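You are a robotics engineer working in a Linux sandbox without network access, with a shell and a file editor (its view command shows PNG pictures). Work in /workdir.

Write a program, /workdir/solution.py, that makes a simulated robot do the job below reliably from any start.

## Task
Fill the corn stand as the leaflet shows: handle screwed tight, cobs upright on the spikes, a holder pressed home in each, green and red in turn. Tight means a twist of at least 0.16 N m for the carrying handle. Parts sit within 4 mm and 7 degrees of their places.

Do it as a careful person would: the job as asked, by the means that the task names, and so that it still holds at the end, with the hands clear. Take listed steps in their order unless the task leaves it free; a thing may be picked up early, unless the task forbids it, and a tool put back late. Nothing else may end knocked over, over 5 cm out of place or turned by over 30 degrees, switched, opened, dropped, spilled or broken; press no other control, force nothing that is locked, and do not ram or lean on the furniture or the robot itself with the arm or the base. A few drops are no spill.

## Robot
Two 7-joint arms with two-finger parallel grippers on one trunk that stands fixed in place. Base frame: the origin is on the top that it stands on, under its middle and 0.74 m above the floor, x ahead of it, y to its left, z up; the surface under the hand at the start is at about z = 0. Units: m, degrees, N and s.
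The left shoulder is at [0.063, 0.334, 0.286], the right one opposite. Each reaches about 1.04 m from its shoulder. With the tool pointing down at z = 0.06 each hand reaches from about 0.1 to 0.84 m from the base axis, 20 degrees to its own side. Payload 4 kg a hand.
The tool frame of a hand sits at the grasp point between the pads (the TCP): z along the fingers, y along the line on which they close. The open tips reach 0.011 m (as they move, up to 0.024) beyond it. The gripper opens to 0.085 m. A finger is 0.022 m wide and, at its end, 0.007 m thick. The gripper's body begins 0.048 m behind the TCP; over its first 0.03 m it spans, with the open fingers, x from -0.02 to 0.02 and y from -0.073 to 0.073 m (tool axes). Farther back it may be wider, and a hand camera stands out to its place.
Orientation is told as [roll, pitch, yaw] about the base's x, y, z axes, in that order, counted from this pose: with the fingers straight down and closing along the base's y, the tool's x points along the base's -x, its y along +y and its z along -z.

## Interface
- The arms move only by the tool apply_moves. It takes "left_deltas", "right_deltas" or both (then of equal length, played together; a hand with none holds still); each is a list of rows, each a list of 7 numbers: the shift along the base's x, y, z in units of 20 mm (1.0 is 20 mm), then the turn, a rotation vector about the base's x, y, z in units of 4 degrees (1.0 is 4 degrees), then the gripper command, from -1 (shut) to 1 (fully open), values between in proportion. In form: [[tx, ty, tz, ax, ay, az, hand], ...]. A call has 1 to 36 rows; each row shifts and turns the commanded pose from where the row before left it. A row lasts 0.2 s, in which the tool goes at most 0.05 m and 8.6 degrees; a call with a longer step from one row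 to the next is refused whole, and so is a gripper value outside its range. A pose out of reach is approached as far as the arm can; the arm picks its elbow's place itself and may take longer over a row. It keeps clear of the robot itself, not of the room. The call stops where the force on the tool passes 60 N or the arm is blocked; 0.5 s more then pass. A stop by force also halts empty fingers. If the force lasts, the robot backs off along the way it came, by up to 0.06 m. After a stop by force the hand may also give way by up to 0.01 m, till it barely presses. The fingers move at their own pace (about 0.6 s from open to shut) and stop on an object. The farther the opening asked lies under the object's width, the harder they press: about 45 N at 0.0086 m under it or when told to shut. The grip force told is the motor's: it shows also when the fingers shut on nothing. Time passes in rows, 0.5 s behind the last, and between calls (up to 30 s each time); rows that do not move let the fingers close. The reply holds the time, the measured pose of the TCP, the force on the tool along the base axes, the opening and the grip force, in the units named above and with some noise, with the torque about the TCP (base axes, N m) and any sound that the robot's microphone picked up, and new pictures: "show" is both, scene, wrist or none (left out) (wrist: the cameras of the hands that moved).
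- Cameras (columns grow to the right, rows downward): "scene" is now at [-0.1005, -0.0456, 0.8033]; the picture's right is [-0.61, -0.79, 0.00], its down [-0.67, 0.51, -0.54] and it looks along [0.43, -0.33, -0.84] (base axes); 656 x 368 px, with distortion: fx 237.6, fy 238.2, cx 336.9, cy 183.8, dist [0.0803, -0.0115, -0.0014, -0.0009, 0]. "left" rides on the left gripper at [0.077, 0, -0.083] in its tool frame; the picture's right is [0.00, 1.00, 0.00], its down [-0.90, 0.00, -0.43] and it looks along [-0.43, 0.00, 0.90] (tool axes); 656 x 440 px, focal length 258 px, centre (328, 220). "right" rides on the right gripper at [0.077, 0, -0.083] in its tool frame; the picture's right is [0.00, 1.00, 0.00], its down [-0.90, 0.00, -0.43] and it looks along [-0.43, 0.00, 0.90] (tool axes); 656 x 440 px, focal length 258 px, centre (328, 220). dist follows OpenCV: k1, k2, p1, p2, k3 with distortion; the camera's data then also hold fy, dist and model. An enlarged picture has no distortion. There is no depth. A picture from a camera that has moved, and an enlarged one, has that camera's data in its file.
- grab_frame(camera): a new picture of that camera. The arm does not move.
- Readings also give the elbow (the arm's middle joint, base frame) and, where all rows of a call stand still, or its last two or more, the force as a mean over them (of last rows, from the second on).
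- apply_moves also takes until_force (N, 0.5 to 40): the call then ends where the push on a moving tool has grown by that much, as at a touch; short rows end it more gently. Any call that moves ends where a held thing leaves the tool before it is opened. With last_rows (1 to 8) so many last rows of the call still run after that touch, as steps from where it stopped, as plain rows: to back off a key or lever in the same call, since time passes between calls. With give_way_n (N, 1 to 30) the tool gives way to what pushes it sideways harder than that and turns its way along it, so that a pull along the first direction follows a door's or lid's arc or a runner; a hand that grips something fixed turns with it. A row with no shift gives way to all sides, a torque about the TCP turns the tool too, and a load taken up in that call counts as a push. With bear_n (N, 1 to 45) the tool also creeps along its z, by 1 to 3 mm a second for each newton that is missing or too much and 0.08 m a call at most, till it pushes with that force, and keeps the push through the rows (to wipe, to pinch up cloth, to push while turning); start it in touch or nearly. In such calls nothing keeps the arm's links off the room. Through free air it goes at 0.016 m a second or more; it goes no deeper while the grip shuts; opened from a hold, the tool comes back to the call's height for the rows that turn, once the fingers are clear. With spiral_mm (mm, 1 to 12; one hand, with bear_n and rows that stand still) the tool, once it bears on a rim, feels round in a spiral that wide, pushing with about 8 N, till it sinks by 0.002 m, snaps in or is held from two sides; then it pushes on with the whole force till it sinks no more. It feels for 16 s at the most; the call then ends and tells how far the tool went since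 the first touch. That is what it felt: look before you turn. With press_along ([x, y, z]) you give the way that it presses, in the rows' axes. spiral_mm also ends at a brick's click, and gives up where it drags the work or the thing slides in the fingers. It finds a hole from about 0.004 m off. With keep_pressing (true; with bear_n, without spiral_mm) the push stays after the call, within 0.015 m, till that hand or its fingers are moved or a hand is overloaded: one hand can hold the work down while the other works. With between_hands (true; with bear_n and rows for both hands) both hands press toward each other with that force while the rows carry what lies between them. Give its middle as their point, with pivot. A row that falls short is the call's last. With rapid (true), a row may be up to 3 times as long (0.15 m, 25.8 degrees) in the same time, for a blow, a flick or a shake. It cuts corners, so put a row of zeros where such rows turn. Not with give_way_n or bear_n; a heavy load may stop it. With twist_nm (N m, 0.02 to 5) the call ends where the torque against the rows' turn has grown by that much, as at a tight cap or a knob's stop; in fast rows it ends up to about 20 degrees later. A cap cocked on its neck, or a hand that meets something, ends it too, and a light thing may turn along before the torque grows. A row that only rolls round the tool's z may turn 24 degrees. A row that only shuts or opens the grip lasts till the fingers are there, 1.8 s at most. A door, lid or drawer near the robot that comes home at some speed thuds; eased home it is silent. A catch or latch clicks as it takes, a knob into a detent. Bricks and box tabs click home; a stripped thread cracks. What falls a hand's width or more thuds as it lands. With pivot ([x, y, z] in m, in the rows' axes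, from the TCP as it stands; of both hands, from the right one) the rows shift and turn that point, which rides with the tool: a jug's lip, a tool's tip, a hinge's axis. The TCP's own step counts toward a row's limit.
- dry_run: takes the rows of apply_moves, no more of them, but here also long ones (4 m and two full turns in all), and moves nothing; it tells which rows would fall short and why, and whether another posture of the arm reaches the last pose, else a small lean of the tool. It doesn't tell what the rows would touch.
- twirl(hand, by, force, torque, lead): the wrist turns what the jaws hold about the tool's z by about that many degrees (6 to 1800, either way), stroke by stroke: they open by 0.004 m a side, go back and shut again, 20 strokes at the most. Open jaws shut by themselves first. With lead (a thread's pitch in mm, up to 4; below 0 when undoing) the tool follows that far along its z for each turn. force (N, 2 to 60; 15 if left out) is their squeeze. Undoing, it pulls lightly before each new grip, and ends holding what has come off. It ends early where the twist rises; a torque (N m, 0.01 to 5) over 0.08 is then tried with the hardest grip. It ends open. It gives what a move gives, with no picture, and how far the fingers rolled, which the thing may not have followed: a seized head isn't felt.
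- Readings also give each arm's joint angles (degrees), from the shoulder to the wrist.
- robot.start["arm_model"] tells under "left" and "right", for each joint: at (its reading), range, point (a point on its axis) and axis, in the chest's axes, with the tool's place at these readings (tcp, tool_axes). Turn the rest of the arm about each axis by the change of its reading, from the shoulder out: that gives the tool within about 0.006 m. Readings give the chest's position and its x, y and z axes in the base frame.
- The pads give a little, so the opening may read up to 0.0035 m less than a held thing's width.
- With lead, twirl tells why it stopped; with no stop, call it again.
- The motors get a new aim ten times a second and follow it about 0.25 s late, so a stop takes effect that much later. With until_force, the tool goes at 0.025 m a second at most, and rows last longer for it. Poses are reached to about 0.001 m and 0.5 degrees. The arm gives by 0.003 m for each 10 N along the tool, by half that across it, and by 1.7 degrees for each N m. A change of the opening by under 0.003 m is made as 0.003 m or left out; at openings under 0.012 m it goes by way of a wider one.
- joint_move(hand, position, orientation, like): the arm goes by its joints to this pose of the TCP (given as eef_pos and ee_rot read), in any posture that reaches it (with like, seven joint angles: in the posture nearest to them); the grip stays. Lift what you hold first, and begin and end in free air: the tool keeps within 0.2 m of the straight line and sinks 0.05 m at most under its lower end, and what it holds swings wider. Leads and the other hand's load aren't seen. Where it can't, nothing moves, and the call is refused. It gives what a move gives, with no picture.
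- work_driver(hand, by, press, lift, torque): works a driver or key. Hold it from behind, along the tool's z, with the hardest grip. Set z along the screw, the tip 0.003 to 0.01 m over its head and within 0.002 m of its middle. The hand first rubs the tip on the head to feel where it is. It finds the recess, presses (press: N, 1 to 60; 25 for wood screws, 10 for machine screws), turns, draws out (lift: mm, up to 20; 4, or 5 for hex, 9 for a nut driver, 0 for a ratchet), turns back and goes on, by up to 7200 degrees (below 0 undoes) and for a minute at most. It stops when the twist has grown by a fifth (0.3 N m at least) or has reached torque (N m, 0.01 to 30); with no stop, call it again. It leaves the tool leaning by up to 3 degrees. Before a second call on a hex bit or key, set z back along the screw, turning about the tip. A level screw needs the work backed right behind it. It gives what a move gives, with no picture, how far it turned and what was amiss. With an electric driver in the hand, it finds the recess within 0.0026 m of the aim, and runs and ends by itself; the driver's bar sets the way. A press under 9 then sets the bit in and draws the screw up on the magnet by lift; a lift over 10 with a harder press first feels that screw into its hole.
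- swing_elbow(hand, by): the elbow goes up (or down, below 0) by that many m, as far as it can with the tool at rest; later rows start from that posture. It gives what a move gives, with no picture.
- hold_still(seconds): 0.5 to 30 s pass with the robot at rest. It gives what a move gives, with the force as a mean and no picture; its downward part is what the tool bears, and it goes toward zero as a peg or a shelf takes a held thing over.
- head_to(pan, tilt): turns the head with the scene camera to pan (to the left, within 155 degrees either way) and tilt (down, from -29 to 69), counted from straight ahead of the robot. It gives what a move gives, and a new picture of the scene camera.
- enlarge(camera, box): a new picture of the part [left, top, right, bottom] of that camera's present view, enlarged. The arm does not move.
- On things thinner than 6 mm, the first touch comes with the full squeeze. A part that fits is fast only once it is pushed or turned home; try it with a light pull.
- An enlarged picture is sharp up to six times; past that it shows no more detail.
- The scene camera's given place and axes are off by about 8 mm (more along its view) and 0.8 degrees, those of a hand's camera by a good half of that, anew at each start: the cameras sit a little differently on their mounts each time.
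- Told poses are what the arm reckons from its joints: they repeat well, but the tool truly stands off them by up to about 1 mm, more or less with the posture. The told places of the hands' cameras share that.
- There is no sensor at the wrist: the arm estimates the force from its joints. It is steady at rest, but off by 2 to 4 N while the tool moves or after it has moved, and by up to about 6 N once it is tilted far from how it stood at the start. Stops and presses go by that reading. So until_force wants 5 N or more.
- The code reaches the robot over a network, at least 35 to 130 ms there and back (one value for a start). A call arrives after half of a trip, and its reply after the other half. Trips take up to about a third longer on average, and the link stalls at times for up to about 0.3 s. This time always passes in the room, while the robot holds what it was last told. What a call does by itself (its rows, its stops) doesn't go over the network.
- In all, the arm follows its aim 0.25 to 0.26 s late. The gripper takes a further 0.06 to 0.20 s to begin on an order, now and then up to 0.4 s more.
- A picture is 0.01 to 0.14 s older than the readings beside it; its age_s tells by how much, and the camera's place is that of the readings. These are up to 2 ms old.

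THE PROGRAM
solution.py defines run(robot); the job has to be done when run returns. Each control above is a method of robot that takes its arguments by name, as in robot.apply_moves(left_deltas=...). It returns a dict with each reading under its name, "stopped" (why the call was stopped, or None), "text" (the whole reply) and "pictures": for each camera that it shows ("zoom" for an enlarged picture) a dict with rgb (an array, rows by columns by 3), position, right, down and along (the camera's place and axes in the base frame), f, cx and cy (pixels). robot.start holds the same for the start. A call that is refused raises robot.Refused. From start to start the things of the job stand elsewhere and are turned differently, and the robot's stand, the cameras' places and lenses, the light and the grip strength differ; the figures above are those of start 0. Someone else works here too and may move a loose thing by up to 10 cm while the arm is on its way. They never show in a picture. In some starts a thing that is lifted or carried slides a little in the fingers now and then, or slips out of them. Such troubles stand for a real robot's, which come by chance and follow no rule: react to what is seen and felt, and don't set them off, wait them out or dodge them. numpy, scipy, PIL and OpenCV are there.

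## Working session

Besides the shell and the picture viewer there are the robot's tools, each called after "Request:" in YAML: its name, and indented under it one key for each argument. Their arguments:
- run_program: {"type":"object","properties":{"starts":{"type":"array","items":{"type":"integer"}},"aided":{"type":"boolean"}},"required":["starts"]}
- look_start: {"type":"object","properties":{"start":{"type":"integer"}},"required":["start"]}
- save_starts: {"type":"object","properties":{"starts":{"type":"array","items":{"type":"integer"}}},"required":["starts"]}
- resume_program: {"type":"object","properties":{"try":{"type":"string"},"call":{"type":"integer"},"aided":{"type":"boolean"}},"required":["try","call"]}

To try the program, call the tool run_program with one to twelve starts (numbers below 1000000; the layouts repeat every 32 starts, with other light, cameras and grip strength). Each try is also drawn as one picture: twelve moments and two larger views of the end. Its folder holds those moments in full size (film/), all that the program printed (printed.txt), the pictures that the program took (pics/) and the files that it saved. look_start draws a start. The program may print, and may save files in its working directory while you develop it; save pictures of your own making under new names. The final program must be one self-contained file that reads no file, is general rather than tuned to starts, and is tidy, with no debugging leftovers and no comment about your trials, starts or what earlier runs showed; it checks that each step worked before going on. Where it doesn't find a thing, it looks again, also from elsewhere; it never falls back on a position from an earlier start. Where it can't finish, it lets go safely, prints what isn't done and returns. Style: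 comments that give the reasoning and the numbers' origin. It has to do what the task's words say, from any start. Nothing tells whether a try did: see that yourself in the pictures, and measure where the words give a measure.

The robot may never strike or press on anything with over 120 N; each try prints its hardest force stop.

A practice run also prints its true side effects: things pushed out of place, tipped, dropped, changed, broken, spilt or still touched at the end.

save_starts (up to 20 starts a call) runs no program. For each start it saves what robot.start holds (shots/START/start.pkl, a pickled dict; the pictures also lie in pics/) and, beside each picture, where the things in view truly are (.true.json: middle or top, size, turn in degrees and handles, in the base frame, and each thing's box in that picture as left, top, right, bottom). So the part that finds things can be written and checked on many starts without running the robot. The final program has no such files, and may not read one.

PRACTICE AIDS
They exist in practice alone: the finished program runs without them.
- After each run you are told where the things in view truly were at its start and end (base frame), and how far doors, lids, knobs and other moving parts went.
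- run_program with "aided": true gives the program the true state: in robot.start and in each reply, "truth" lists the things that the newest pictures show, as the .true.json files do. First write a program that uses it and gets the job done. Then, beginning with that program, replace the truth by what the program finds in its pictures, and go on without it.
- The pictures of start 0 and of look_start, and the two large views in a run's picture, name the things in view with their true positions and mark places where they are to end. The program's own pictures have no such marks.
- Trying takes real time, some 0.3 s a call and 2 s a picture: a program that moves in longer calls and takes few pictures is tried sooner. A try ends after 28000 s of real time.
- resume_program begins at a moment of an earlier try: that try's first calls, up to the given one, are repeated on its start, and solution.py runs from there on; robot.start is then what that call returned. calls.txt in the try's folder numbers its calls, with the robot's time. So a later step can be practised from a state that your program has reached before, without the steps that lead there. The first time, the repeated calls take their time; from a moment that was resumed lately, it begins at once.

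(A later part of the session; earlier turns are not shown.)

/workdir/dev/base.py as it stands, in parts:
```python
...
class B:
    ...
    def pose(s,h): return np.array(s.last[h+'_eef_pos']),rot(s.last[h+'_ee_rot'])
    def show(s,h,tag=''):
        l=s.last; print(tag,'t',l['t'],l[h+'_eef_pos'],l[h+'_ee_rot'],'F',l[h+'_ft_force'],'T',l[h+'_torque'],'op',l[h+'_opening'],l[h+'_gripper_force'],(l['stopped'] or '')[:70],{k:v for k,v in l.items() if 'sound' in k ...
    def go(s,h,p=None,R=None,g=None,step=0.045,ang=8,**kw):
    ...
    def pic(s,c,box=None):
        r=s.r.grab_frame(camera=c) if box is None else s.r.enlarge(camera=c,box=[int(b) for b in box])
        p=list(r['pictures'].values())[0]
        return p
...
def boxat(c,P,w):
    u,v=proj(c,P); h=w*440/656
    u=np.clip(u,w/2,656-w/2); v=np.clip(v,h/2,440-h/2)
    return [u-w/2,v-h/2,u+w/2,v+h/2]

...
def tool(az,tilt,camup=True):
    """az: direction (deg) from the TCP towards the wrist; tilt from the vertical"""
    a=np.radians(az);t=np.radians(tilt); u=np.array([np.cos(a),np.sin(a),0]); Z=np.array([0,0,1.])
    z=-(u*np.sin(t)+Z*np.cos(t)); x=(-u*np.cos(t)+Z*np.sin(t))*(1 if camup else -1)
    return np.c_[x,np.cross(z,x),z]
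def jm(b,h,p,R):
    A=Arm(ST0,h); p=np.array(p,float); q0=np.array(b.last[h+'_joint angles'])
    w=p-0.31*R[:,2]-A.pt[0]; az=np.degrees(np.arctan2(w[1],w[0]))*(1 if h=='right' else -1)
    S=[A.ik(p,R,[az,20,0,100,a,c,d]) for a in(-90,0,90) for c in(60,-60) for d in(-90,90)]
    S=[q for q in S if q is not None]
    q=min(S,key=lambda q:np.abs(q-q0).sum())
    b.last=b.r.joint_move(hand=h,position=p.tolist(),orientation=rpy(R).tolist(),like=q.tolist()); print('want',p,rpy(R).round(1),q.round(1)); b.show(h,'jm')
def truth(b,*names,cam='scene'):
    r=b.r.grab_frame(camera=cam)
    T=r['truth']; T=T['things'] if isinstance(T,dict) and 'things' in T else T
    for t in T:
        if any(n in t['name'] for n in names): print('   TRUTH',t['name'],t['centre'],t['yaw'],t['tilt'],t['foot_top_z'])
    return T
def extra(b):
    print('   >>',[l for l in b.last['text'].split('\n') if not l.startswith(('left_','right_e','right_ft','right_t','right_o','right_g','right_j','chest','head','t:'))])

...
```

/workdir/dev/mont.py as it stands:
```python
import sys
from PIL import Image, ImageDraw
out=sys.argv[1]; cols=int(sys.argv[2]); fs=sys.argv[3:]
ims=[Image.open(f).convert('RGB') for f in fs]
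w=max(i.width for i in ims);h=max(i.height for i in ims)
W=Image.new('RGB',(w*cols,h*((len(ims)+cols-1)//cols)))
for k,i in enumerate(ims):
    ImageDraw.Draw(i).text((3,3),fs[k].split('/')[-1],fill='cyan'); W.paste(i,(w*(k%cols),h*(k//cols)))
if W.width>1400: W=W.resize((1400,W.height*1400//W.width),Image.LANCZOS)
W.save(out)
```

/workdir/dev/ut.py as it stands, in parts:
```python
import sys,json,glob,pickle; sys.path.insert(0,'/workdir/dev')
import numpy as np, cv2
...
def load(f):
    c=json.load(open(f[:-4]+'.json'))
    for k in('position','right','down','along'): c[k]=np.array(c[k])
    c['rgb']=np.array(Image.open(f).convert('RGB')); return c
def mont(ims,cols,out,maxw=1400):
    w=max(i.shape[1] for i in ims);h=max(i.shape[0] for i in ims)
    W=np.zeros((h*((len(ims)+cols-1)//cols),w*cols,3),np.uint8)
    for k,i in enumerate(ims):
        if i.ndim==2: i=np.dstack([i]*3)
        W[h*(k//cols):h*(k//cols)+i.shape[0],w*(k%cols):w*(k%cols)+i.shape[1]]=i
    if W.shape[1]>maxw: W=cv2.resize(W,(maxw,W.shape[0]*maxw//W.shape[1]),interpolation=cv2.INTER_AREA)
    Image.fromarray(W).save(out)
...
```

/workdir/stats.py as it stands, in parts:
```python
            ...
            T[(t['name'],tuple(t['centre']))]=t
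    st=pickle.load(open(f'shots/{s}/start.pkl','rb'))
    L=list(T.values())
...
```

View /tmp/a.png

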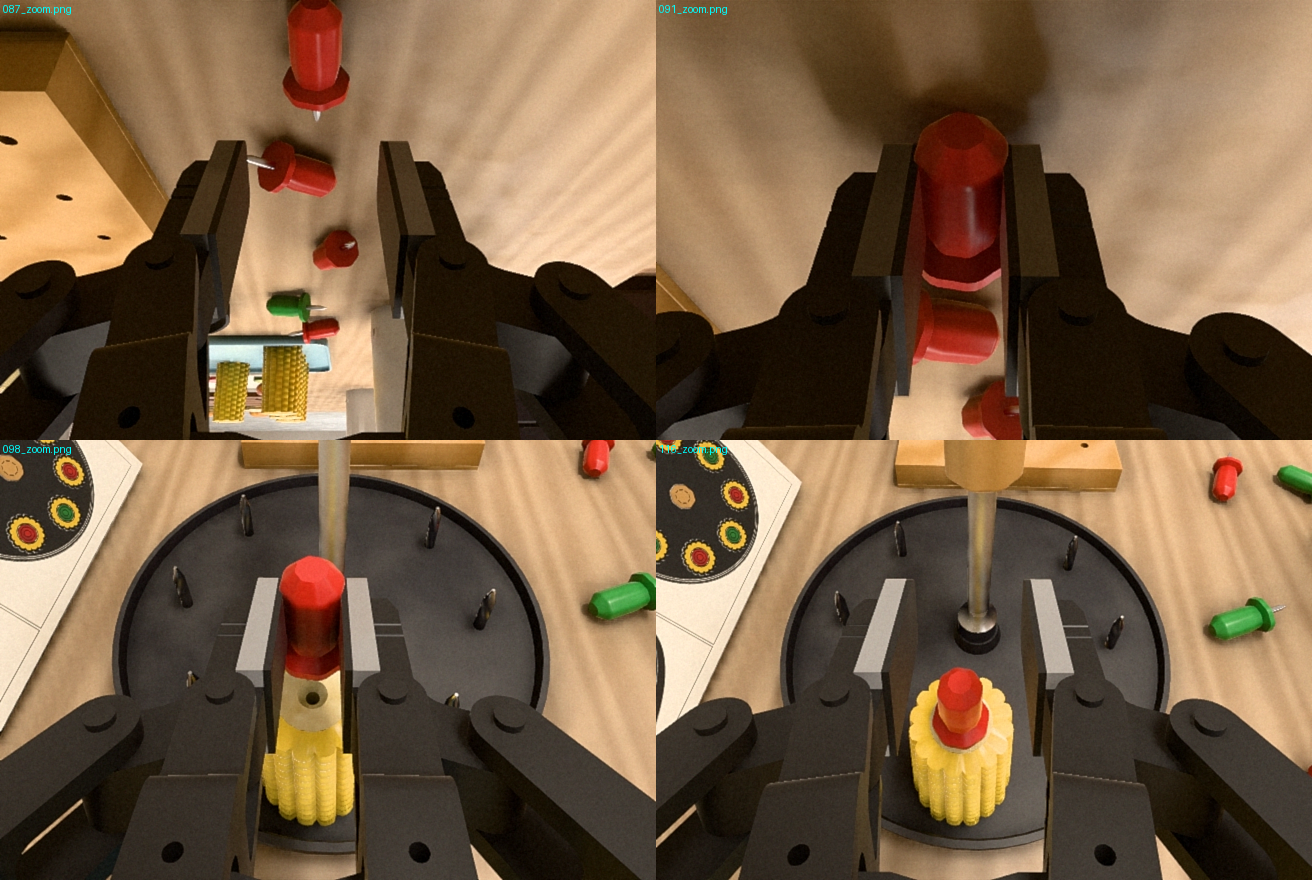

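```bash
cd /workdir; cat >> dev/ut.py <<'E'
def pjd(c,P):
    d=np.asarray(P)-c['position']; z=np.maximum(d@c['along'],1e-3); x=d@c['right']/z; y=d@c['down']/z
    if 'dist' in c:
        k1,k2,p1,p2,k3=c['dist']; r=np.minimum(x*x+y*y,4); g=1+r*(k1+r*(k2+r*k3)); x,y=x*g+2*p1*x*y+p2*(r+2*x*x),y*g+p1*(r+2*y*y)+2*p2*x*y
    return np.stack([c['cx']+c['f']*x,c['cy']+c.get('fy',c['f'])*y],-1)-.5
E
cat > /tmp/t.py <<'E'
import sys; sys.path.insert(0,'/workdir/dev')
from ut import *
ims=[]
X,Y=np.meshgrid(np.arange(.95,-.25,-.005),np.arange(.3,-1.4,-.005),indexing='ij'); P=np.dstack([X,Y,0*X])
mods=set()
for s in range(32):
    st=pickle.load(open(f'shots/{s}/start.pkl','rb')); c=st['pictures']['scene']; r=st['pictures']['right']
    mods.add((c.get('model'),c['rgb'].shape,round(c['f']),r['rgb'].shape,r['f'],'dist' in r))
    if s>=20: continue
    m=pjd(c,P).astype(np.float32); im=cv2.remap(c['rgb'],m[...,0],m[...,1],cv2.INTER_LINEAR); im=cv2.convertScaleAbs(im,alpha=1.3)
    for x in(.5,.7): cv2.line(im,(0,int((.95-x)/.005)),(999,int((.95-x)/.005)),(0,255,255))
    for y in(-1,-1.2): cv2.line(im,(int((.3-y)/.005),0),(int((.3-y)/.005),999),(0,255,255))
    cv2.putText(im,str(s),(300,230),0,.5,(255,255,255)); ims.append(im)
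mont(ims,4,'/tmp/a.png'); print(sorted(mods)[:40:3])
E
python3 /tmp/t.py
```

```text
[('radial', (368, 656, 3), 211, (440, 656, 3), 257.6, False), ('radial', (368, 656, 3), 218, (440, 656, 3), 257.6, False), ('radial', (368, 656, 3), 233, (440, 656, 3), 257.6, False), ('radial', (368, 656, 3), 241, (440, 656, 3), 257.6, False), ('radial', (368, 656, 3), 248, (440, 656, 3), 257.6, False), ('radial', (368, 656, 3), 262, (440, 656, 3), 257.6, False), ('radial', (368, 656, 3), 268, (440, 656, 3), 257.6, False), ('radial', (368, 656, 3), 281, (440, 656, 3), 257.6, False), ('radial', (368, 656, 3), 287, (440, 656, 3), 257.6, False), ('radial', (368, 656, 3), 299, (440, 656, 3), 257.6, False)]
```

View /tmp/a.png

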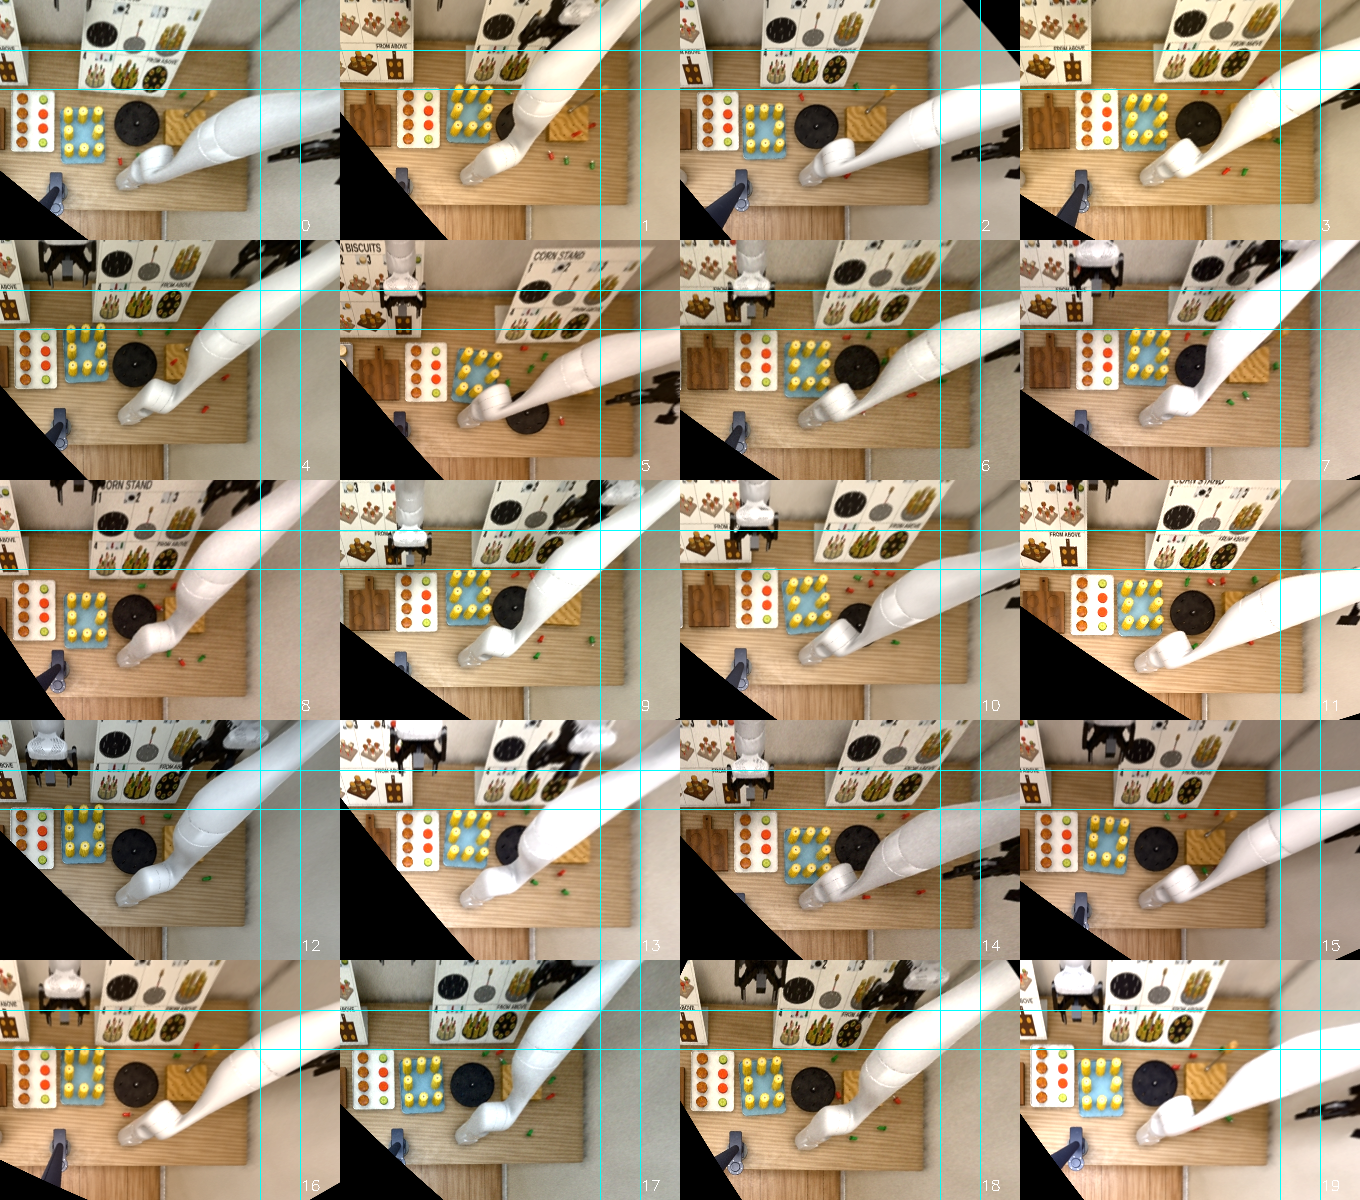

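```bash
cd /workdir; cat dev/base.py > solution.py; cat >> solution.py <<'E'
def run(robot):
    b=B(robot); h='right'
    S=np.array([0.338,-0.3825,0])
    # the cob's underside, seen by the left hand
    R=tool(-95,0); C=np.array([0.279,-0.1875,0])
    jm(b,h,C+[0,0,0.25],R); b.go(h,C+[0,0,0.125],R,g=0.5); b.go(h,C+[0,0,0.062],R,step=0.02); b.go(h,g=-1); b.go(h,C+[0,0,0.25],R,step=0.01)
    jm(b,'left',[0.4,0.3,0.3],tool(90,45,False))
    jm(b,h,[0.4,0.05,0.3],tool(-90,80))
    c=b.pic('left'); p,Rr=b.pose(h); b.pic('left',boxat(c,p+0.058*Rr[:,2],110))
    jm(b,h,C+[0,0,0.25],R); b.go(h,C+[0,0,0.08],R); b.go(h,C+[0,0,0.06],R,step=0.002,until_force=8); b.go(h,g=0.5); b.go(h,C+[0,0,0.25],R)
    R=tool(-120,0); jm(b,h,S+[0,0,0.25],R); b.go(h,S+[0,0,0.156],R,g=0.1,step=0.02)
    for tq in (0.25,0.35,0.5,0.8,1.2):
        b.last=robot.twirl(hand=h,by=40,force=30,torque=tq,lead=1.25); b.show(h,f'twirl {tq}'); extra(b)
        truth(b,'handle','stand',cam='right')
E
```

```text
(no output)
```

Request:
resume_program:
  try: "005_start0"
  call: 19
  aided: true

```text
start 0: the program ran to its end; ended at 244 s after 26 calls; force stops 0; side effects: none; picture: runs/011_start0/film.png
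truly, at the start (base frame, m): corn stand middle [0.338, -0.382, 0.02], turned -5.0 degrees; corn cob middle [0.192, -0.054, 0.038], turned -88.0 degrees; corn cob middle [0.194, -0.122, 0.038], turned -48.0 degrees; corn cob middle [0.197, -0.19, 0.038], turned -8.0 degrees; corn cob middle [0.274, -0.051, 0.038], turned 32.0 degrees; corn cob middle [0.279, -0.187, 0.038], turned 72.0 degrees; corn cob middle [0.356, -0.049, 0.038], turned 112.0 degrees; corn cob middle [0.358, -0.117, 0.038], turned 152.0 degrees; corn cob middle [0.361, -0.185, 0.038], turned -168.0 degrees; carrying handle middle [0.37, -0.61, 0.101], turned 90.0 degrees; green corn holder middle [0.078, -0.517, 0.01], turned -102.0 degrees; green corn holder middle [0.171, -0.395, 0.01], turned -7.0 degrees; green corn holder middle [0.479, -0.603, 0.01], turned -100.0 degrees; green corn holder middle [0.089, -0.445, 0.01], turned -148.0 degrees; red corn holder middle [0.164, -0.63, 0.01], turned -171.0 degrees; red corn holder middle [0.14, -0.724, 0.01], turned 161.0 degrees
truly, at the end (base frame, m): corn stand middle [0.338, -0.382, 0.02], turned -5.0 degrees; corn cob middle [0.192, -0.054, 0.038], turned -88.0 degrees; corn cob middle [0.194, -0.122, 0.038], turned -48.0 degrees; corn cob middle [0.197, -0.19, 0.038], turned -8.0 degrees; corn cob middle [0.274, -0.051, 0.038], turned 32.0 degrees; corn cob middle [0.277, -0.186, 0.038], turned 70.0 degrees; corn cob middle [0.356, -0.049, 0.038], turned 112.0 degrees; corn cob middle [0.358, -0.116, 0.038], turned 152.0 degrees; corn cob middle [0.361, -0.184, 0.038], turned -168.0 degrees; carrying handle middle [0.338, -0.382, 0.093], turned 90.0 degrees; green corn holder middle [0.078, -0.517, 0.01], turned -102.0 degrees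; green corn holder middle [0.171, -0.395, 0.01], turned -7.0 degrees; green corn holder middle [0.479, -0.603, 0.01], turned -100.0 degrees; green corn holder middle [0.089, -0.445, 0.01], turned -148.0 degrees; red corn holder middle [0.164, -0.63, 0.01], turned -171.0 degrees; red corn holder middle [0.14, -0.724, 0.01], turned 161.0 degrees
.1  {}
go t 190.5 [0.2781, -0.187, 0.2509] [0.0, 0.2, -95.0] F [-1.2, -1.3, -0.3] T [0.08, -0.29, -0.17] op 0.0642 0.1  {}
want [ 0.338  -0.3825  0.25  ] [   0.    0. -120.] [-11.    0.7   0.  117.2  -0.   62.1  71. ]
jm t 193.1 [0.3378, -0.383, 0.2503] [-0.1, -0.1, -120.1] F [0.8, -1.8, 0.7] T [0.11, 0.12, -0.06] op 0.0642 0.1  {}
go t 194.7 [0.3375, -0.3822, 0.1558] [0.1, 0.2, -120.0] F [-1.0, -1.7, 0.0] T [0.19, -0.28, 0.01] op 0.0471 0.1  {}
twirl 0.25 t 206.8 [0.3378, -0.3825, 0.156] [0.2, 0.3, -122.9] F [1.7, 0.2, -0.8] T [-0.15, 0.18, -0.08] op 0.046 0.1 the twist at the wrist rose to the torque asked for {}
   >> ['right_mean force: [1.68, 0.33, -0.73]', 'fingers rolled: 1.0', 'strokes: 2', 'stopped: the twist at the wrist rose to the torque asked for']
   TRUTH corn stand [0.338, -0.382, 0.02] -5.0 0 [0.0, 0.039]
   TRUTH carrying handle [0.338, -0.382, 0.093] 93.0 0 [0.016, 0.169]
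twirl 0.35 t 219.2 [0.3374, -0.3829, 0.1559] [0.2, 0.3, -132.1] F [2.0, -1.2, -0.5] T [0.29, 0.22, -0.08] op 0.046 0.1 the twist at the wrist rose to the torque asked for {}
   >> ['right_mean force: [1.9, -1.24, -0.63]', 'fingers rolled: 2.0', 'strokes: 2', 'stopped: the twist at the wrist rose to the torque asked for']
   TRUTH corn stand [0.338, -0.382, 0.02] -5.0 0 [0.0, 0.039]
   TRUTH carrying handle [0.338, -0.382, 0.093] 91.0 0 [0.016, 0.169]
twirl 0.5 t 231.8 [0.3374, -0.3833, 0.1561] [0.1, 0.5, -142.3] F [0.7, -0.2, -1.0] T [-0.08, -0.12, -0.06] op 0.0467 0.0 the twist at the wrist rose to the torque asked for {}
   >> ['right_mean force: [0.85, 0.02, -0.74]', 'fingers rolled: 7.0', 'strokes: 2', 'stopped: the twist at the wrist rose to the torque asked for']
   TRUTH corn stand [0.338, -0.382, 0.02] -5.0 0 [0.0, 0.039]
   TRUTH carrying handle [0.338, -0.382, 0.093] 93.0 0 [0.016, 0.169]
twirl 0.8 t 238.2 [0.338, -0.3831, 0.1566] [-0.2, 0.2, 177.9] F [0.7, -0.6, -0.1] T [0.08, 0.01, -0.05] op 0.046 0.1  {}
   >> ['right_mean force: [0.45, -0.72, -0.08]', 'fingers rolled: 40.0', 'strokes: 1']
   TRUTH corn stand [0.338, -0.382, 0.02] -5.0 0 [0.0, 0.039]
   TRUTH carrying handle [0.338, -0.382, 0.093] 90.0 0 [0.016, 0.169]
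twirl 1.2 t 244.4 [0.3373, -0.3822, 0.1572] [-0.3, 0.0, 137.9] F [-0.8, -1.5, -0.7] T [0.18, -0.37, -0.03] op 0.046 0.1  {}
   >> ['right_mean force: [-0.87, -1.44, -0.42]', 'fingers rolled: 40.0', 'strokes: 1']
   TRUTH corn stand [0.338, -0.382, 0.02] -5.0 0 [0.0, 0.039]
   TRUTH carrying handle [0.338, -0.382, 0.093] 90.0 0 [0.016, 0.169]
```

```bash
cd /workdir; cat runs/011_start0/printed.txt | tail -20 | head -9 | cut -c1-250; python3 dev/mont.py /tmp/a.png 2 $(ls runs/011_start0/pics/*zoom.png runs/011_start0/pics/*left.png| head -6)
```

```text
twirl 0.25 t 206.8 [0.3378, -0.3825, 0.156] [0.2, 0.3, -122.9] F [1.7, 0.2, -0.8] T [-0.15, 0.18, -0.08] op 0.046 0.1 the twist at the wrist rose to the torque asked for {}
   >> ['right_mean force: [1.68, 0.33, -0.73]', 'fingers rolled: 1.0', 'strokes: 2', 'stopped: the twist at the wrist rose to the torque asked for']
   TRUTH corn stand [0.338, -0.382, 0.02] -5.0 0 [0.0, 0.039]
   TRUTH carrying handle [0.338, -0.382, 0.093] 93.0 0 [0.016, 0.169]
twirl 0.35 t 219.2 [0.3374, -0.3829, 0.1559] [0.2, 0.3, -132.1] F [2.0, -1.2, -0.5] T [0.29, 0.22, -0.08] op 0.046 0.1 the twist at the wrist rose to the torque asked for {}
   >> ['right_mean force: [1.9, -1.24, -0.63]', 'fingers rolled: 2.0', 'strokes: 2', 'stopped: the twist at the wrist rose to the torque asked for']
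   TRUTH corn stand [0.338, -0.382, 0.02] -5.0 0 [0.0, 0.039]
   TRUTH carrying handle [0.338, -0.382, 0.093] 91.0 0 [0.016, 0.169]
twirl 0.5 t 231.8 [0.3374, -0.3833, 0.1561] [0.1, 0.5, -142.3] F [0.7, -0.2, -1.0] T [-0.08, -0.12, -0.06] op 0.0467 0.0 the twist at the wrist rose to the torque asked for {}
```

View /tmp/a.png

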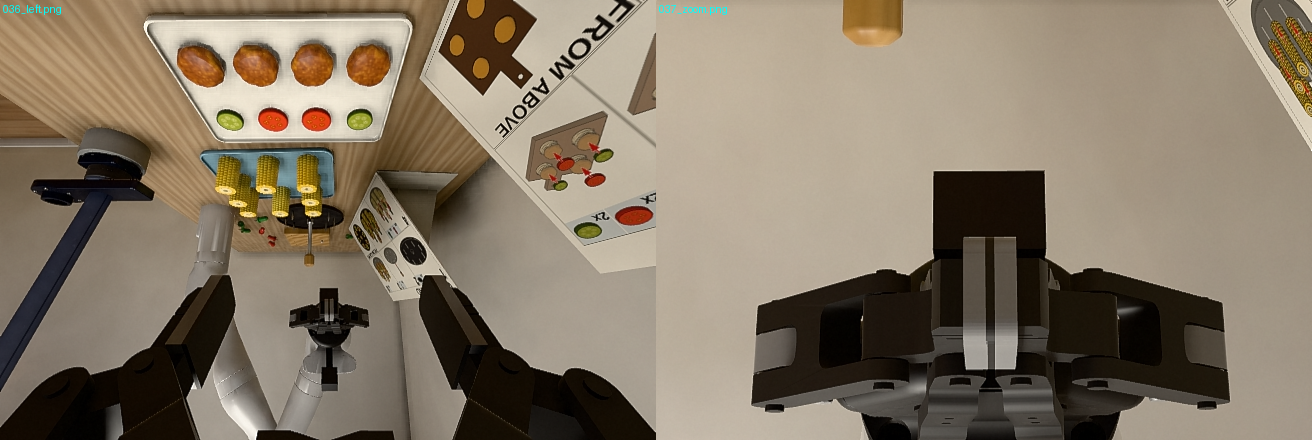

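```bash
cd /workdir; head -7 runs/011_start0/printed.txt | cut -c1-220 | tail -3
```

```text
go t 160.1 [0.2791, -0.187, 0.0613] [-0.3, 0.2, -95.4] F [0.8, -0.3, 2.6] T [0.02, 0.14, -0.14] op 0.041 44.5  {}
go t 162.1 [0.2794, -0.1874, 0.1367] [0.4, 0.2, -95.0] F [-1.0, -0.8, 1.0] T [-0.03, -0.14, -0.09] op 0.0023 2.4 stopped in row 8 (right hand): the held thing left the tool; the comma {}
want [0.4 0.3 0.3] [  0. -45. -90.] [-29.3  17.1   0.  105.4 -38.3  84.9 -47.6]
```

```bash
cd /workdir; mkdir -p src; cat > src/a_head.py <<'E'
"""Fill the corn stand: screw in the handle, set eight cobs on the spikes, press a holder into each.

The right arm does all the work, seen through its own hand camera; the left one is parked.

1. Survey the top, calibrate the hand camera on the stand's spikes, and map the parts and what
   the arm must keep off (walls, leaflets, tray, block).
2. Move each part in the same way: look, plan grasp and seat together, look again from just over
   it, lift, measure how it sits in the fingers and where the seat is, press it in, look at the
   result. A part that is lost or has moved is searched for and taken again.
3. Holders lie on their sides. They are taken with the hand leaning one way and pressed in with
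   it leaning the other way; one that lies awkwardly is first laid down on a free spot.

Units are m, degrees and N. A pose is a 4 x 4 matrix in the base frame.
"""
import itertools
from dataclasses import dataclass, replace
from functools import lru_cache

import cv2
import numpy as np
from scipy import ndimage
from scipy.optimize import least_squares
from scipy.spatial.transform import Rotation

# ---------------------------------------------------------------------------------------------
# The kit. Its sizes are measured in enlarged pictures. Each part is a body of revolution, given
# as (radius, height over its foot); a holder's foot is the underside of its flange.
# ---------------------------------------------------------------------------------------------
HOLDER_SHAPE = ((0.0108, 0.0), (0.0108, 0.003), (0.0069, 0.0053), (0.0078, 0.013),
                (0.0078, 0.029), (0.0045, 0.0345))
SHAPES = {
    "handle": ((0.011, 0.0), (0.011, 0.013), (0.006, 0.019), (0.006, 0.113), (0.009, 0.113),
               (0.0157, 0.121), (0.0157, 0.146), (0.009, 0.153)),
    "cob": ((0.022, 0.0), (0.022, 0.068)),
    "green": HOLDER_SHAPE,
    "red": HOLDER_SHAPE,
}
COLOURS = ("green", "red")
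COB_HEIGHT, CORE_RADIUS = 0.068, 0.0135     # the core is the pale disc round a cob's bore
PIN_LENGTH = 0.016
STAND_RADIUS, RIM_TOP, PLATE_TOP = 0.110, 0.012, 0.008
SPIKE_RING, SPIKE_TOP = 0.077, 0.039
THREAD_START, THREAD_END, THREAD_PITCH_MM = 0.021, 0.016, 1.25   # heights of the handle's foot
BLOCK_HALF, BLOCK_TOP = (0.085, 0.098), 0.024
TRAY_HALF, TRAY_FLOOR, TRAY_RIM = (0.128, 0.112), 0.004, 0.014

UP = np.array([0.0, 0.0, 1.0])
EX, EY = np.array([1.0, 0.0, 0.0]), np.array([0.0, 1.0, 0.0])
TOOL_DOWN = np.diag([-1.0, 1.0, -1.0])      # the tool's axes at roll = pitch = yaw = 0


class Trouble(Exception):
    """A step did not work; the caller looks again and retries."""


# ---------------------------------------------------------------------------------------------
# Geometry
# ---------------------------------------------------------------------------------------------
def norm(v):
    return np.linalg.norm(v, axis=-1)


def unit(v):
    return v / np.maximum(norm(v), 1e-12)[..., None]


def heading(degrees):
    a = np.radians(degrees)
    return np.stack([np.cos(a), np.sin(a), np.zeros_like(a)], axis=-1)


def bearing(v):
    return np.degrees(np.arctan2(v[..., 1], v[..., 0]))


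def wrap(degrees, period=360.0):
    return (degrees + period / 2) % period - period / 2


def angle_between(a, b):
    return np.degrees(np.arccos(np.clip(a @ b, -1.0, 1.0)))


def turn(axis, degrees):
    return cv2.Rodrigues(np.asarray(axis, float) * np.radians(degrees))[0]


def at_height(point, z):
    return np.array([point[0], point[1], z])


def make_pose(rotation, position):
    pose = np.eye(4)
    pose[:3, :3], pose[:3, 3] = rotation, position
    return pose


def transform(pose, points):
    return points @ pose[:3, :3].T + pose[:3, 3]


def shifted(pose, offset):
    return make_pose(pose[:3, :3], pose[:3, 3] + offset)


def difference(a, b):
    """The shift and the rotation vector (degrees) that lead from pose a to pose b."""
    rotation = Rotation.from_matrix(b[:3, :3] @ a[:3, :3].T)
    return b[:3, 3] - a[:3, 3], rotation.as_rotvec(degrees=True)


def leaning(camera_side, lean=0.0):
    """Tool axes with the camera toward that bearing and the fingers swung up toward it by lean."""
    return turn(UP, camera_side + 180.0) @ turn(EY, lean) @ TOOL_DOWN


def rings(shape, foot, axis, count=24):
    """Points round each circle of a body of revolution: (circles, count, 3)."""
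    u = unit(np.cross(axis, EX if abs(axis[0]) < 0.7 else EY))
    spokes = heading(np.arange(count) * 360.0 / count) @ np.array([u, np.cross(axis, u), axis])
    return np.array([foot + height * axis + radius * spokes for radius, height in shape])


@dataclass(eq=False)
class Part:
    kind: str
    foot: np.ndarray
    axis: np.ndarray            # from the foot to the top
    failures: int = 0

    @property
    def shape(self):
        return SHAPES[self.kind]

    @property
    def top(self):
        return self.foot + self.shape[-1][1] * self.axis

    @property
    def middle(self):
        return (self.foot + self.top) / 2

    @property
    def nose(self):
        """The end that meets the seat first."""
        return self.foot - (PIN_LENGTH if self.kind in COLOURS else 0.0) * self.axis

    @property
    def radius(self):
        return max(radius for radius, _ in self.shape)

    @property
    def upright(self):
        return self.axis[2] > 0.8

    def moved(self, pose):
        return replace(self, foot=transform(pose, self.foot), axis=pose[:3, :3] @ self.axis)

    def points(self):
        radii, heights = np.transpose(self.shape)
        levels = np.linspace(0.0, heights[-1], 8)
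        shape = zip(np.interp(levels, heights, radii), levels)
        return np.vstack([rings(shape, self.foot, self.axis, 12).reshape(-1, 3), self.nose])

    def prism(self):
        span = self.top - self.nose
        height = max(self.top[2], self.foot[2]) + self.radius * norm(self.axis[:2])
        return prism((self.top + self.nose) / 2, height, self.radius,
                     (norm(span[:2]) / 2, 0.0), bearing(span))


def prism(centre, height, radius=0.0, half=(0.0, 0.0), yaw=0.0):
    """An obstacle that stands on the top: a rectangle grown by a radius, up to a height."""
    return np.array([centre[0], centre[1], *heading(yaw)[:2], *half, radius, height])


def footprint_distance(prisms, points):
    """Signed level distance of each point from each prism's outline: (prisms, points)."""
    x, y, cos, sin, half_u, half_v, radius, _ = np.reshape(prisms, (-1, 8)).T[:, :, None]
    dx, dy = points[:, 0] - x, points[:, 1] - y
    u, v = np.abs(dx * cos + dy * sin) - half_u, np.abs(dy * cos - dx * sin) - half_v
    return np.hypot(np.maximum(u, 0), np.maximum(v, 0)) + np.minimum(np.maximum(u, v), 0) - radius


def prism_distance(prisms, points):
    """Signed distance of each point from the nearest prism."""
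    side = footprint_distance(prisms, points)
    above = points[:, 2] - prisms[:, 7:]
    outside = np.hypot(np.maximum(side, 0), np.maximum(above, 0))
    return (outside + np.minimum(np.maximum(side, above), 0)).min(axis=0, initial=1.0)


E
cat > src/b_arm.py <<'E'
# ---------------------------------------------------------------------------------------------
# The hand and the arm
# ---------------------------------------------------------------------------------------------
FULLY_OPEN = 0.085
PAD_HALF = 0.011
CAMERA_AT = np.array([0.077, 0.0, -0.083])      # nominal, in the tool frame


def tip_reach(opening):
    """How far the tips reach past the TCP: they ride on 57.5 mm links, 11 mm when fully open."""
    return np.sqrt(0.0575 ** 2 - (opening / 2 - 0.0055) ** 2) - 0.033


def hand_solids(opening):
    """The hand as convex solids in the tool frame, measured in side views of the other hand.

    Each solid lies between two rectangles, given as (x from, x to, y from, y to, z).
    """
    gap, tip = opening / 2, tip_reach(opening)

    def box(x0, x1, y0, y1, z0, z1):
        return (x0, x1, y0, y1, z0), (x0, x1, y0, y1, z1)

    finger = [
        box(-PAD_HALF, PAD_HALF, gap, gap + 0.007, tip, tip - 0.038),
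        box(-PAD_HALF, PAD_HALF, gap + 0.002, gap + 0.0135, tip - 0.005, tip - 0.040),
        box(-0.0145, 0.0145, gap + 0.001, gap + 0.032, tip - 0.040, tip - 0.058),
        ((-0.02, 0.02, gap + 0.001, gap + 0.015, tip - 0.044), (-0.02, 0.02, 0.006, 0.02, -0.08)),
        ((-0.016, 0.016, gap + 0.015, gap + 0.034, tip - 0.044),
         (-0.018, 0.018, 0.048, 0.066 + gap / 6, -0.065)),
        box(-0.018, 0.018, 0.040, 0.066 + gap / 6, -0.065, -0.092),
    ]
    mirrored = [tuple((x0, x1, -y1, -y0, z) for x0, x1, y0, y1, z in solid) for solid in finger]
    return finger + mirrored + [
        ((-0.02, 0.02, -0.022, 0.022, -0.047), (-0.02, 0.02, -0.048, 0.048, -0.080)),  # palm
        box(-0.056, -0.030, -0.020, 0.020, -0.077, -0.117),     # box on the back of the hand
        box(0.062, 0.099, -0.015, 0.015, -0.079, -0.116),       # camera
        box(0.035, 0.081, -0.047, 0.047, -0.137, -0.161),       # ledge over the camera
    ]


def solid_points(solid, spacing):
    """Points on the surface of one of the hand's solids."""
    near, far = np.array(solid)
    sizes = near[1] - near[0], near[3] - near[2], near[4] - far[4]
    steps = [np.linspace(0, 1, int(np.ceil(size / spacing)) + 1) for size in sizes]
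    grid = np.array(list(itertools.product(*steps)))
    u, v, w = grid[((grid == 0) | (grid == 1)).any(axis=1)].T
    x0, x1, y0, y1, z = (near + w[:, None] * (far - near)).T
    return np.stack([x0 + u * (x1 - x0), y0 + v * (y1 - y0), z], axis=1)


@lru_cache(maxsize=None)
def hand_points(opening_mm):
    """The hand's surface, sampled closely enough that no part or spike fits between the points."""
    solids = [solid_points(solid, 0.012) for solid in hand_solids(opening_mm / 1000)]
    barrel = [(0.039, -back) for back in np.arange(0.095, 0.25, 0.02)]
    return np.vstack(solids + [rings(barrel, np.zeros(3), UP, 16).reshape(-1, 3)])


class Kinematics:
    """The right arm with its elbow straight up: a turret, two links and a ball wrist.

    The joints' sideways offsets cancel to about 1 mm, which is ample for choosing postures.
    """

    def __init__(self, start):
        model = start["arm_model"]["right"]
        points, axes = np.array(model["point"]), np.array(model["axis"])
        self.shoulder = at_height(points[0], points[1][2]) + start["chest position"]
        self.upper = abs((points[3] - points[1]) @ axes[2])
        self.fore = abs((points[5] - points[3]) @ axes[4])
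        self.hand = abs((model["tcp"] - points[5]) @ axes[6])
        # Keep off the stops: the arm's own choice of elbow differs by a few degrees.
        margin = np.array([10.0, 5.0, 0.0, 3.0, 10.0, 5.0, 10.0])
        self.low, self.high = np.transpose(model["range"]) + [margin, -margin]
        self.low[3] = 20.0      # a straighter elbow follows a line badly

    def forward(self, q):
        """The tool's pose, the elbow and the wrist at these joint angles."""
        upper = turn(UP, q[0]) @ turn(EY, q[1])
        fore = upper @ turn(UP, -q[2]) @ turn(EY, q[3])
        tool = fore @ turn(UP, -q[4]) @ turn(EY, q[5]) @ turn(UP, 180.0 - q[6])
        elbow = self.shoulder + self.upper * upper[:, 2]
        wrist = elbow + self.fore * fore[:, 2]
        return make_pose(tool, wrist + self.hand * tool[:, 2]), elbow, wrist

    def postures(self, pose):
        """The joint angles that reach a pose: at most two, with the wrist bent either way."""
        wrist = pose[:3, 3] - self.hand * pose[:3, 2] - self.shoulder
        cos = (wrist @ wrist - self.upper ** 2 - self.fore ** 2) / (2 * self.upper * self.fore)
        if abs(cos) >= 1:
            return []
        bend = np.arccos(cos)
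        inner = np.arctan2(self.fore * np.sin(bend), self.upper + self.fore * cos)
        pan = bearing(wrist)
        lift, bend = np.degrees([np.arctan2(norm(wrist[:2]), wrist[2]) - inner, bend])
        rest = (turn(UP, pan) @ turn(EY, lift + bend)).T @ pose[:3, :3]
        roll, pitch = -bearing(rest[:, 2]), angle_between(rest[:, 2], UP)
        spin = bearing(rest[2])
        both = wrap(np.array([[pan, lift, 0.0, bend, roll, pitch, spin],
                              [pan, lift, 0.0, bend, roll + 180, -pitch, spin + 180]]))
        return [q for q in both if np.all((q >= self.low) & (q <= self.high))]

    def continued(self, q, pose):
        """The posture in which a short straight move from q to the pose ends, or None."""
        for other in self.postures(pose):
            if np.abs(other - q).max() < 50:
                return other
        return None


class Arm:
    """Motion commands for one hand. It keeps the commanded pose, since rows add to that."""

    def __init__(self, robot, side):
        self.robot, self.side = robot, side
        self.reading = robot.start
        self.aim = self.pose
        self.jaws = self.opening

    @property
    def pose(self):
        angles = Rotation.from_euler("xyz", self.reading[self.side + "_ee_rot"], degrees=True)
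        return make_pose(angles.as_matrix() @ TOOL_DOWN, self.reading[self.side + "_eef_pos"])

    @property
    def joints(self):
        return np.array(self.reading[self.side + "_joint angles"])

    @property
    def opening(self):
        return self.reading[self.side + "_opening"]

    @property
    def force(self):
        return np.array(self.reading[self.side + "_ft_force"])

    def rows(self, shift, spin, count, **options):
        """Play equal rows that make up a shift and a turn; gives why they stopped, if they did."""
        grip = np.clip(2 * self.jaws / FULLY_OPEN - 1, -1, 1)
        row = [float(v) for v in (*(shift / count / 0.02), *(spin / count / 4), grip)]
        self.reading = self.robot.apply_moves(**{self.side + "_deltas": [row] * count}, **options)
        return self.reading["stopped"]

    def line(self, goal, step=0.03, **options):
        """Go straight to a pose, by step a row; gives why the arm stopped short, if it did."""
        shift, spin = difference(self.aim, goal)
        count = int(np.clip(np.ceil(max(norm(shift) / step, norm(spin) / 8.0)), 1, 36))
        stopped = self.rows(shift, spin, count, **options)
        if not stopped:
            self.aim = goal
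        elif "row's line" in stopped:
            way = unit(shift)
            self.aim = shifted(goal, way * (difference(goal, self.pose)[0] @ way))
        else:
            self.aim = self.pose
        return stopped

    def grip(self, opening):
        self.jaws = opening
        self.rows(np.zeros(3), np.zeros(3), 1)

    def swing(self, goal, posture):
        """Go to a pose by the joints; gives why the arm stopped short, if it did."""
        # A hair's turn keeps a level tool off the pole of the roll, pitch, yaw angles.
        angles = Rotation.from_matrix(goal[:3, :3] @ turn(EY, 1e-3) @ TOOL_DOWN)
        self.reading = self.robot.joint_move(
            hand=self.side, position=goal[:3, 3].tolist(),
            orientation=angles.as_euler("xyz", degrees=True).tolist(), like=posture.tolist())
        self.aim = self.pose if self.reading["stopped"] else goal
        return self.reading["stopped"]


E
cat > dev/collect1.py <<'E'
def run(robot):
    import pickle
    left=Arm(robot,'left'); arm=Arm(robot,'right'); kin=Kinematics(robot.start)
    base=kin.shoulder*[1,-1,0]
    left.line(make_pose(left.aim[:3,:3],at_height(left.aim[:3,3],0.38)),0.045)
    sw=20-bearing(left.aim[:3,3]-base)
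    print(left.line(make_pose(turn(UP,sw)@left.aim[:3,:3],base+0.36*heading(20)+0.38*UP),0.045),left.pose[:3,3],left.joints)
    out=arm.aim[:3,3]-kin.shoulder
    print(arm.line(make_pose(arm.aim[:3,:3],at_height(kin.shoulder+0.36*heading(bearing(out)),0.40)),0.045),arm.pose[:3,3],arm.joints)
    V=[];T=[]
    L=[(50,10),(20,25),(-10,10),(-40,25),(-65,10),(-90,25)]
    if bearing(out)<-30: L=L[::-1]
    for az,lean in L:
        R=leaning(az,lean); cam=at_height(kin.shoulder+0.46*heading(az),0.5); P=make_pose(R,cam-R@CAMERA_AT)
        q=min(kin.postures(P),key=lambda q:abs(q[4])+abs(q[6]))
        print(arm.swing(P,q),q.round(1),arm.joints,arm.reading['t'],[d.round(4) for d in difference(kin.forward(arm.joints)[0],arm.pose)])
        r=robot.grab_frame(camera='right'); T.append(r.get('truth'))
    pickle.dump(T,open('truth.pkl','wb'))
E
cat src/a_head.py src/b_arm.py dev/collect1.py > solution.py; python3 - <<'E'
import pickle,numpy as np
from solution import *
st=pickle.load(open('shots/1/start.pkl','rb')); k=Kinematics(st); print(k.shoulder,k.upper,k.fore,k.hand)
print(k.forward(st['right_joint angles'])[0].round(4),st['right_eef_pos'])
q=np.array([30,20,0,100,40,-60,100.]); print(k.postures(k.forward(q)[0])); print(hand_points(30).shape, leaning(0,25).round(2))
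E
```

```text
[ 0.0601 -0.3301  0.2858] 0.4207514 0.31432172 0.30950105
[[-1.000e+00  1.000e-04  0.000e+00  4.174e-01]
 [ 1.000e-04  1.000e+00  1.300e-03 -4.574e-01]
 [-0.000e+00  1.300e-03 -1.000e+00  2.679e-01]
 [ 0.000e+00  0.000e+00  0.000e+00  1.000e+00]] [0.429, -0.4573, 0.2643]
[array([  30.,   20.,    0.,  100., -140.,   60.,  -80.]), array([ 30.,  20.,   0., 100.,  40., -60., 100.])]
(1060, 3) [[ 0.91 -0.    0.42]
 [-0.   -1.   -0.  ]
 [ 0.42  0.   -0.91]]
```

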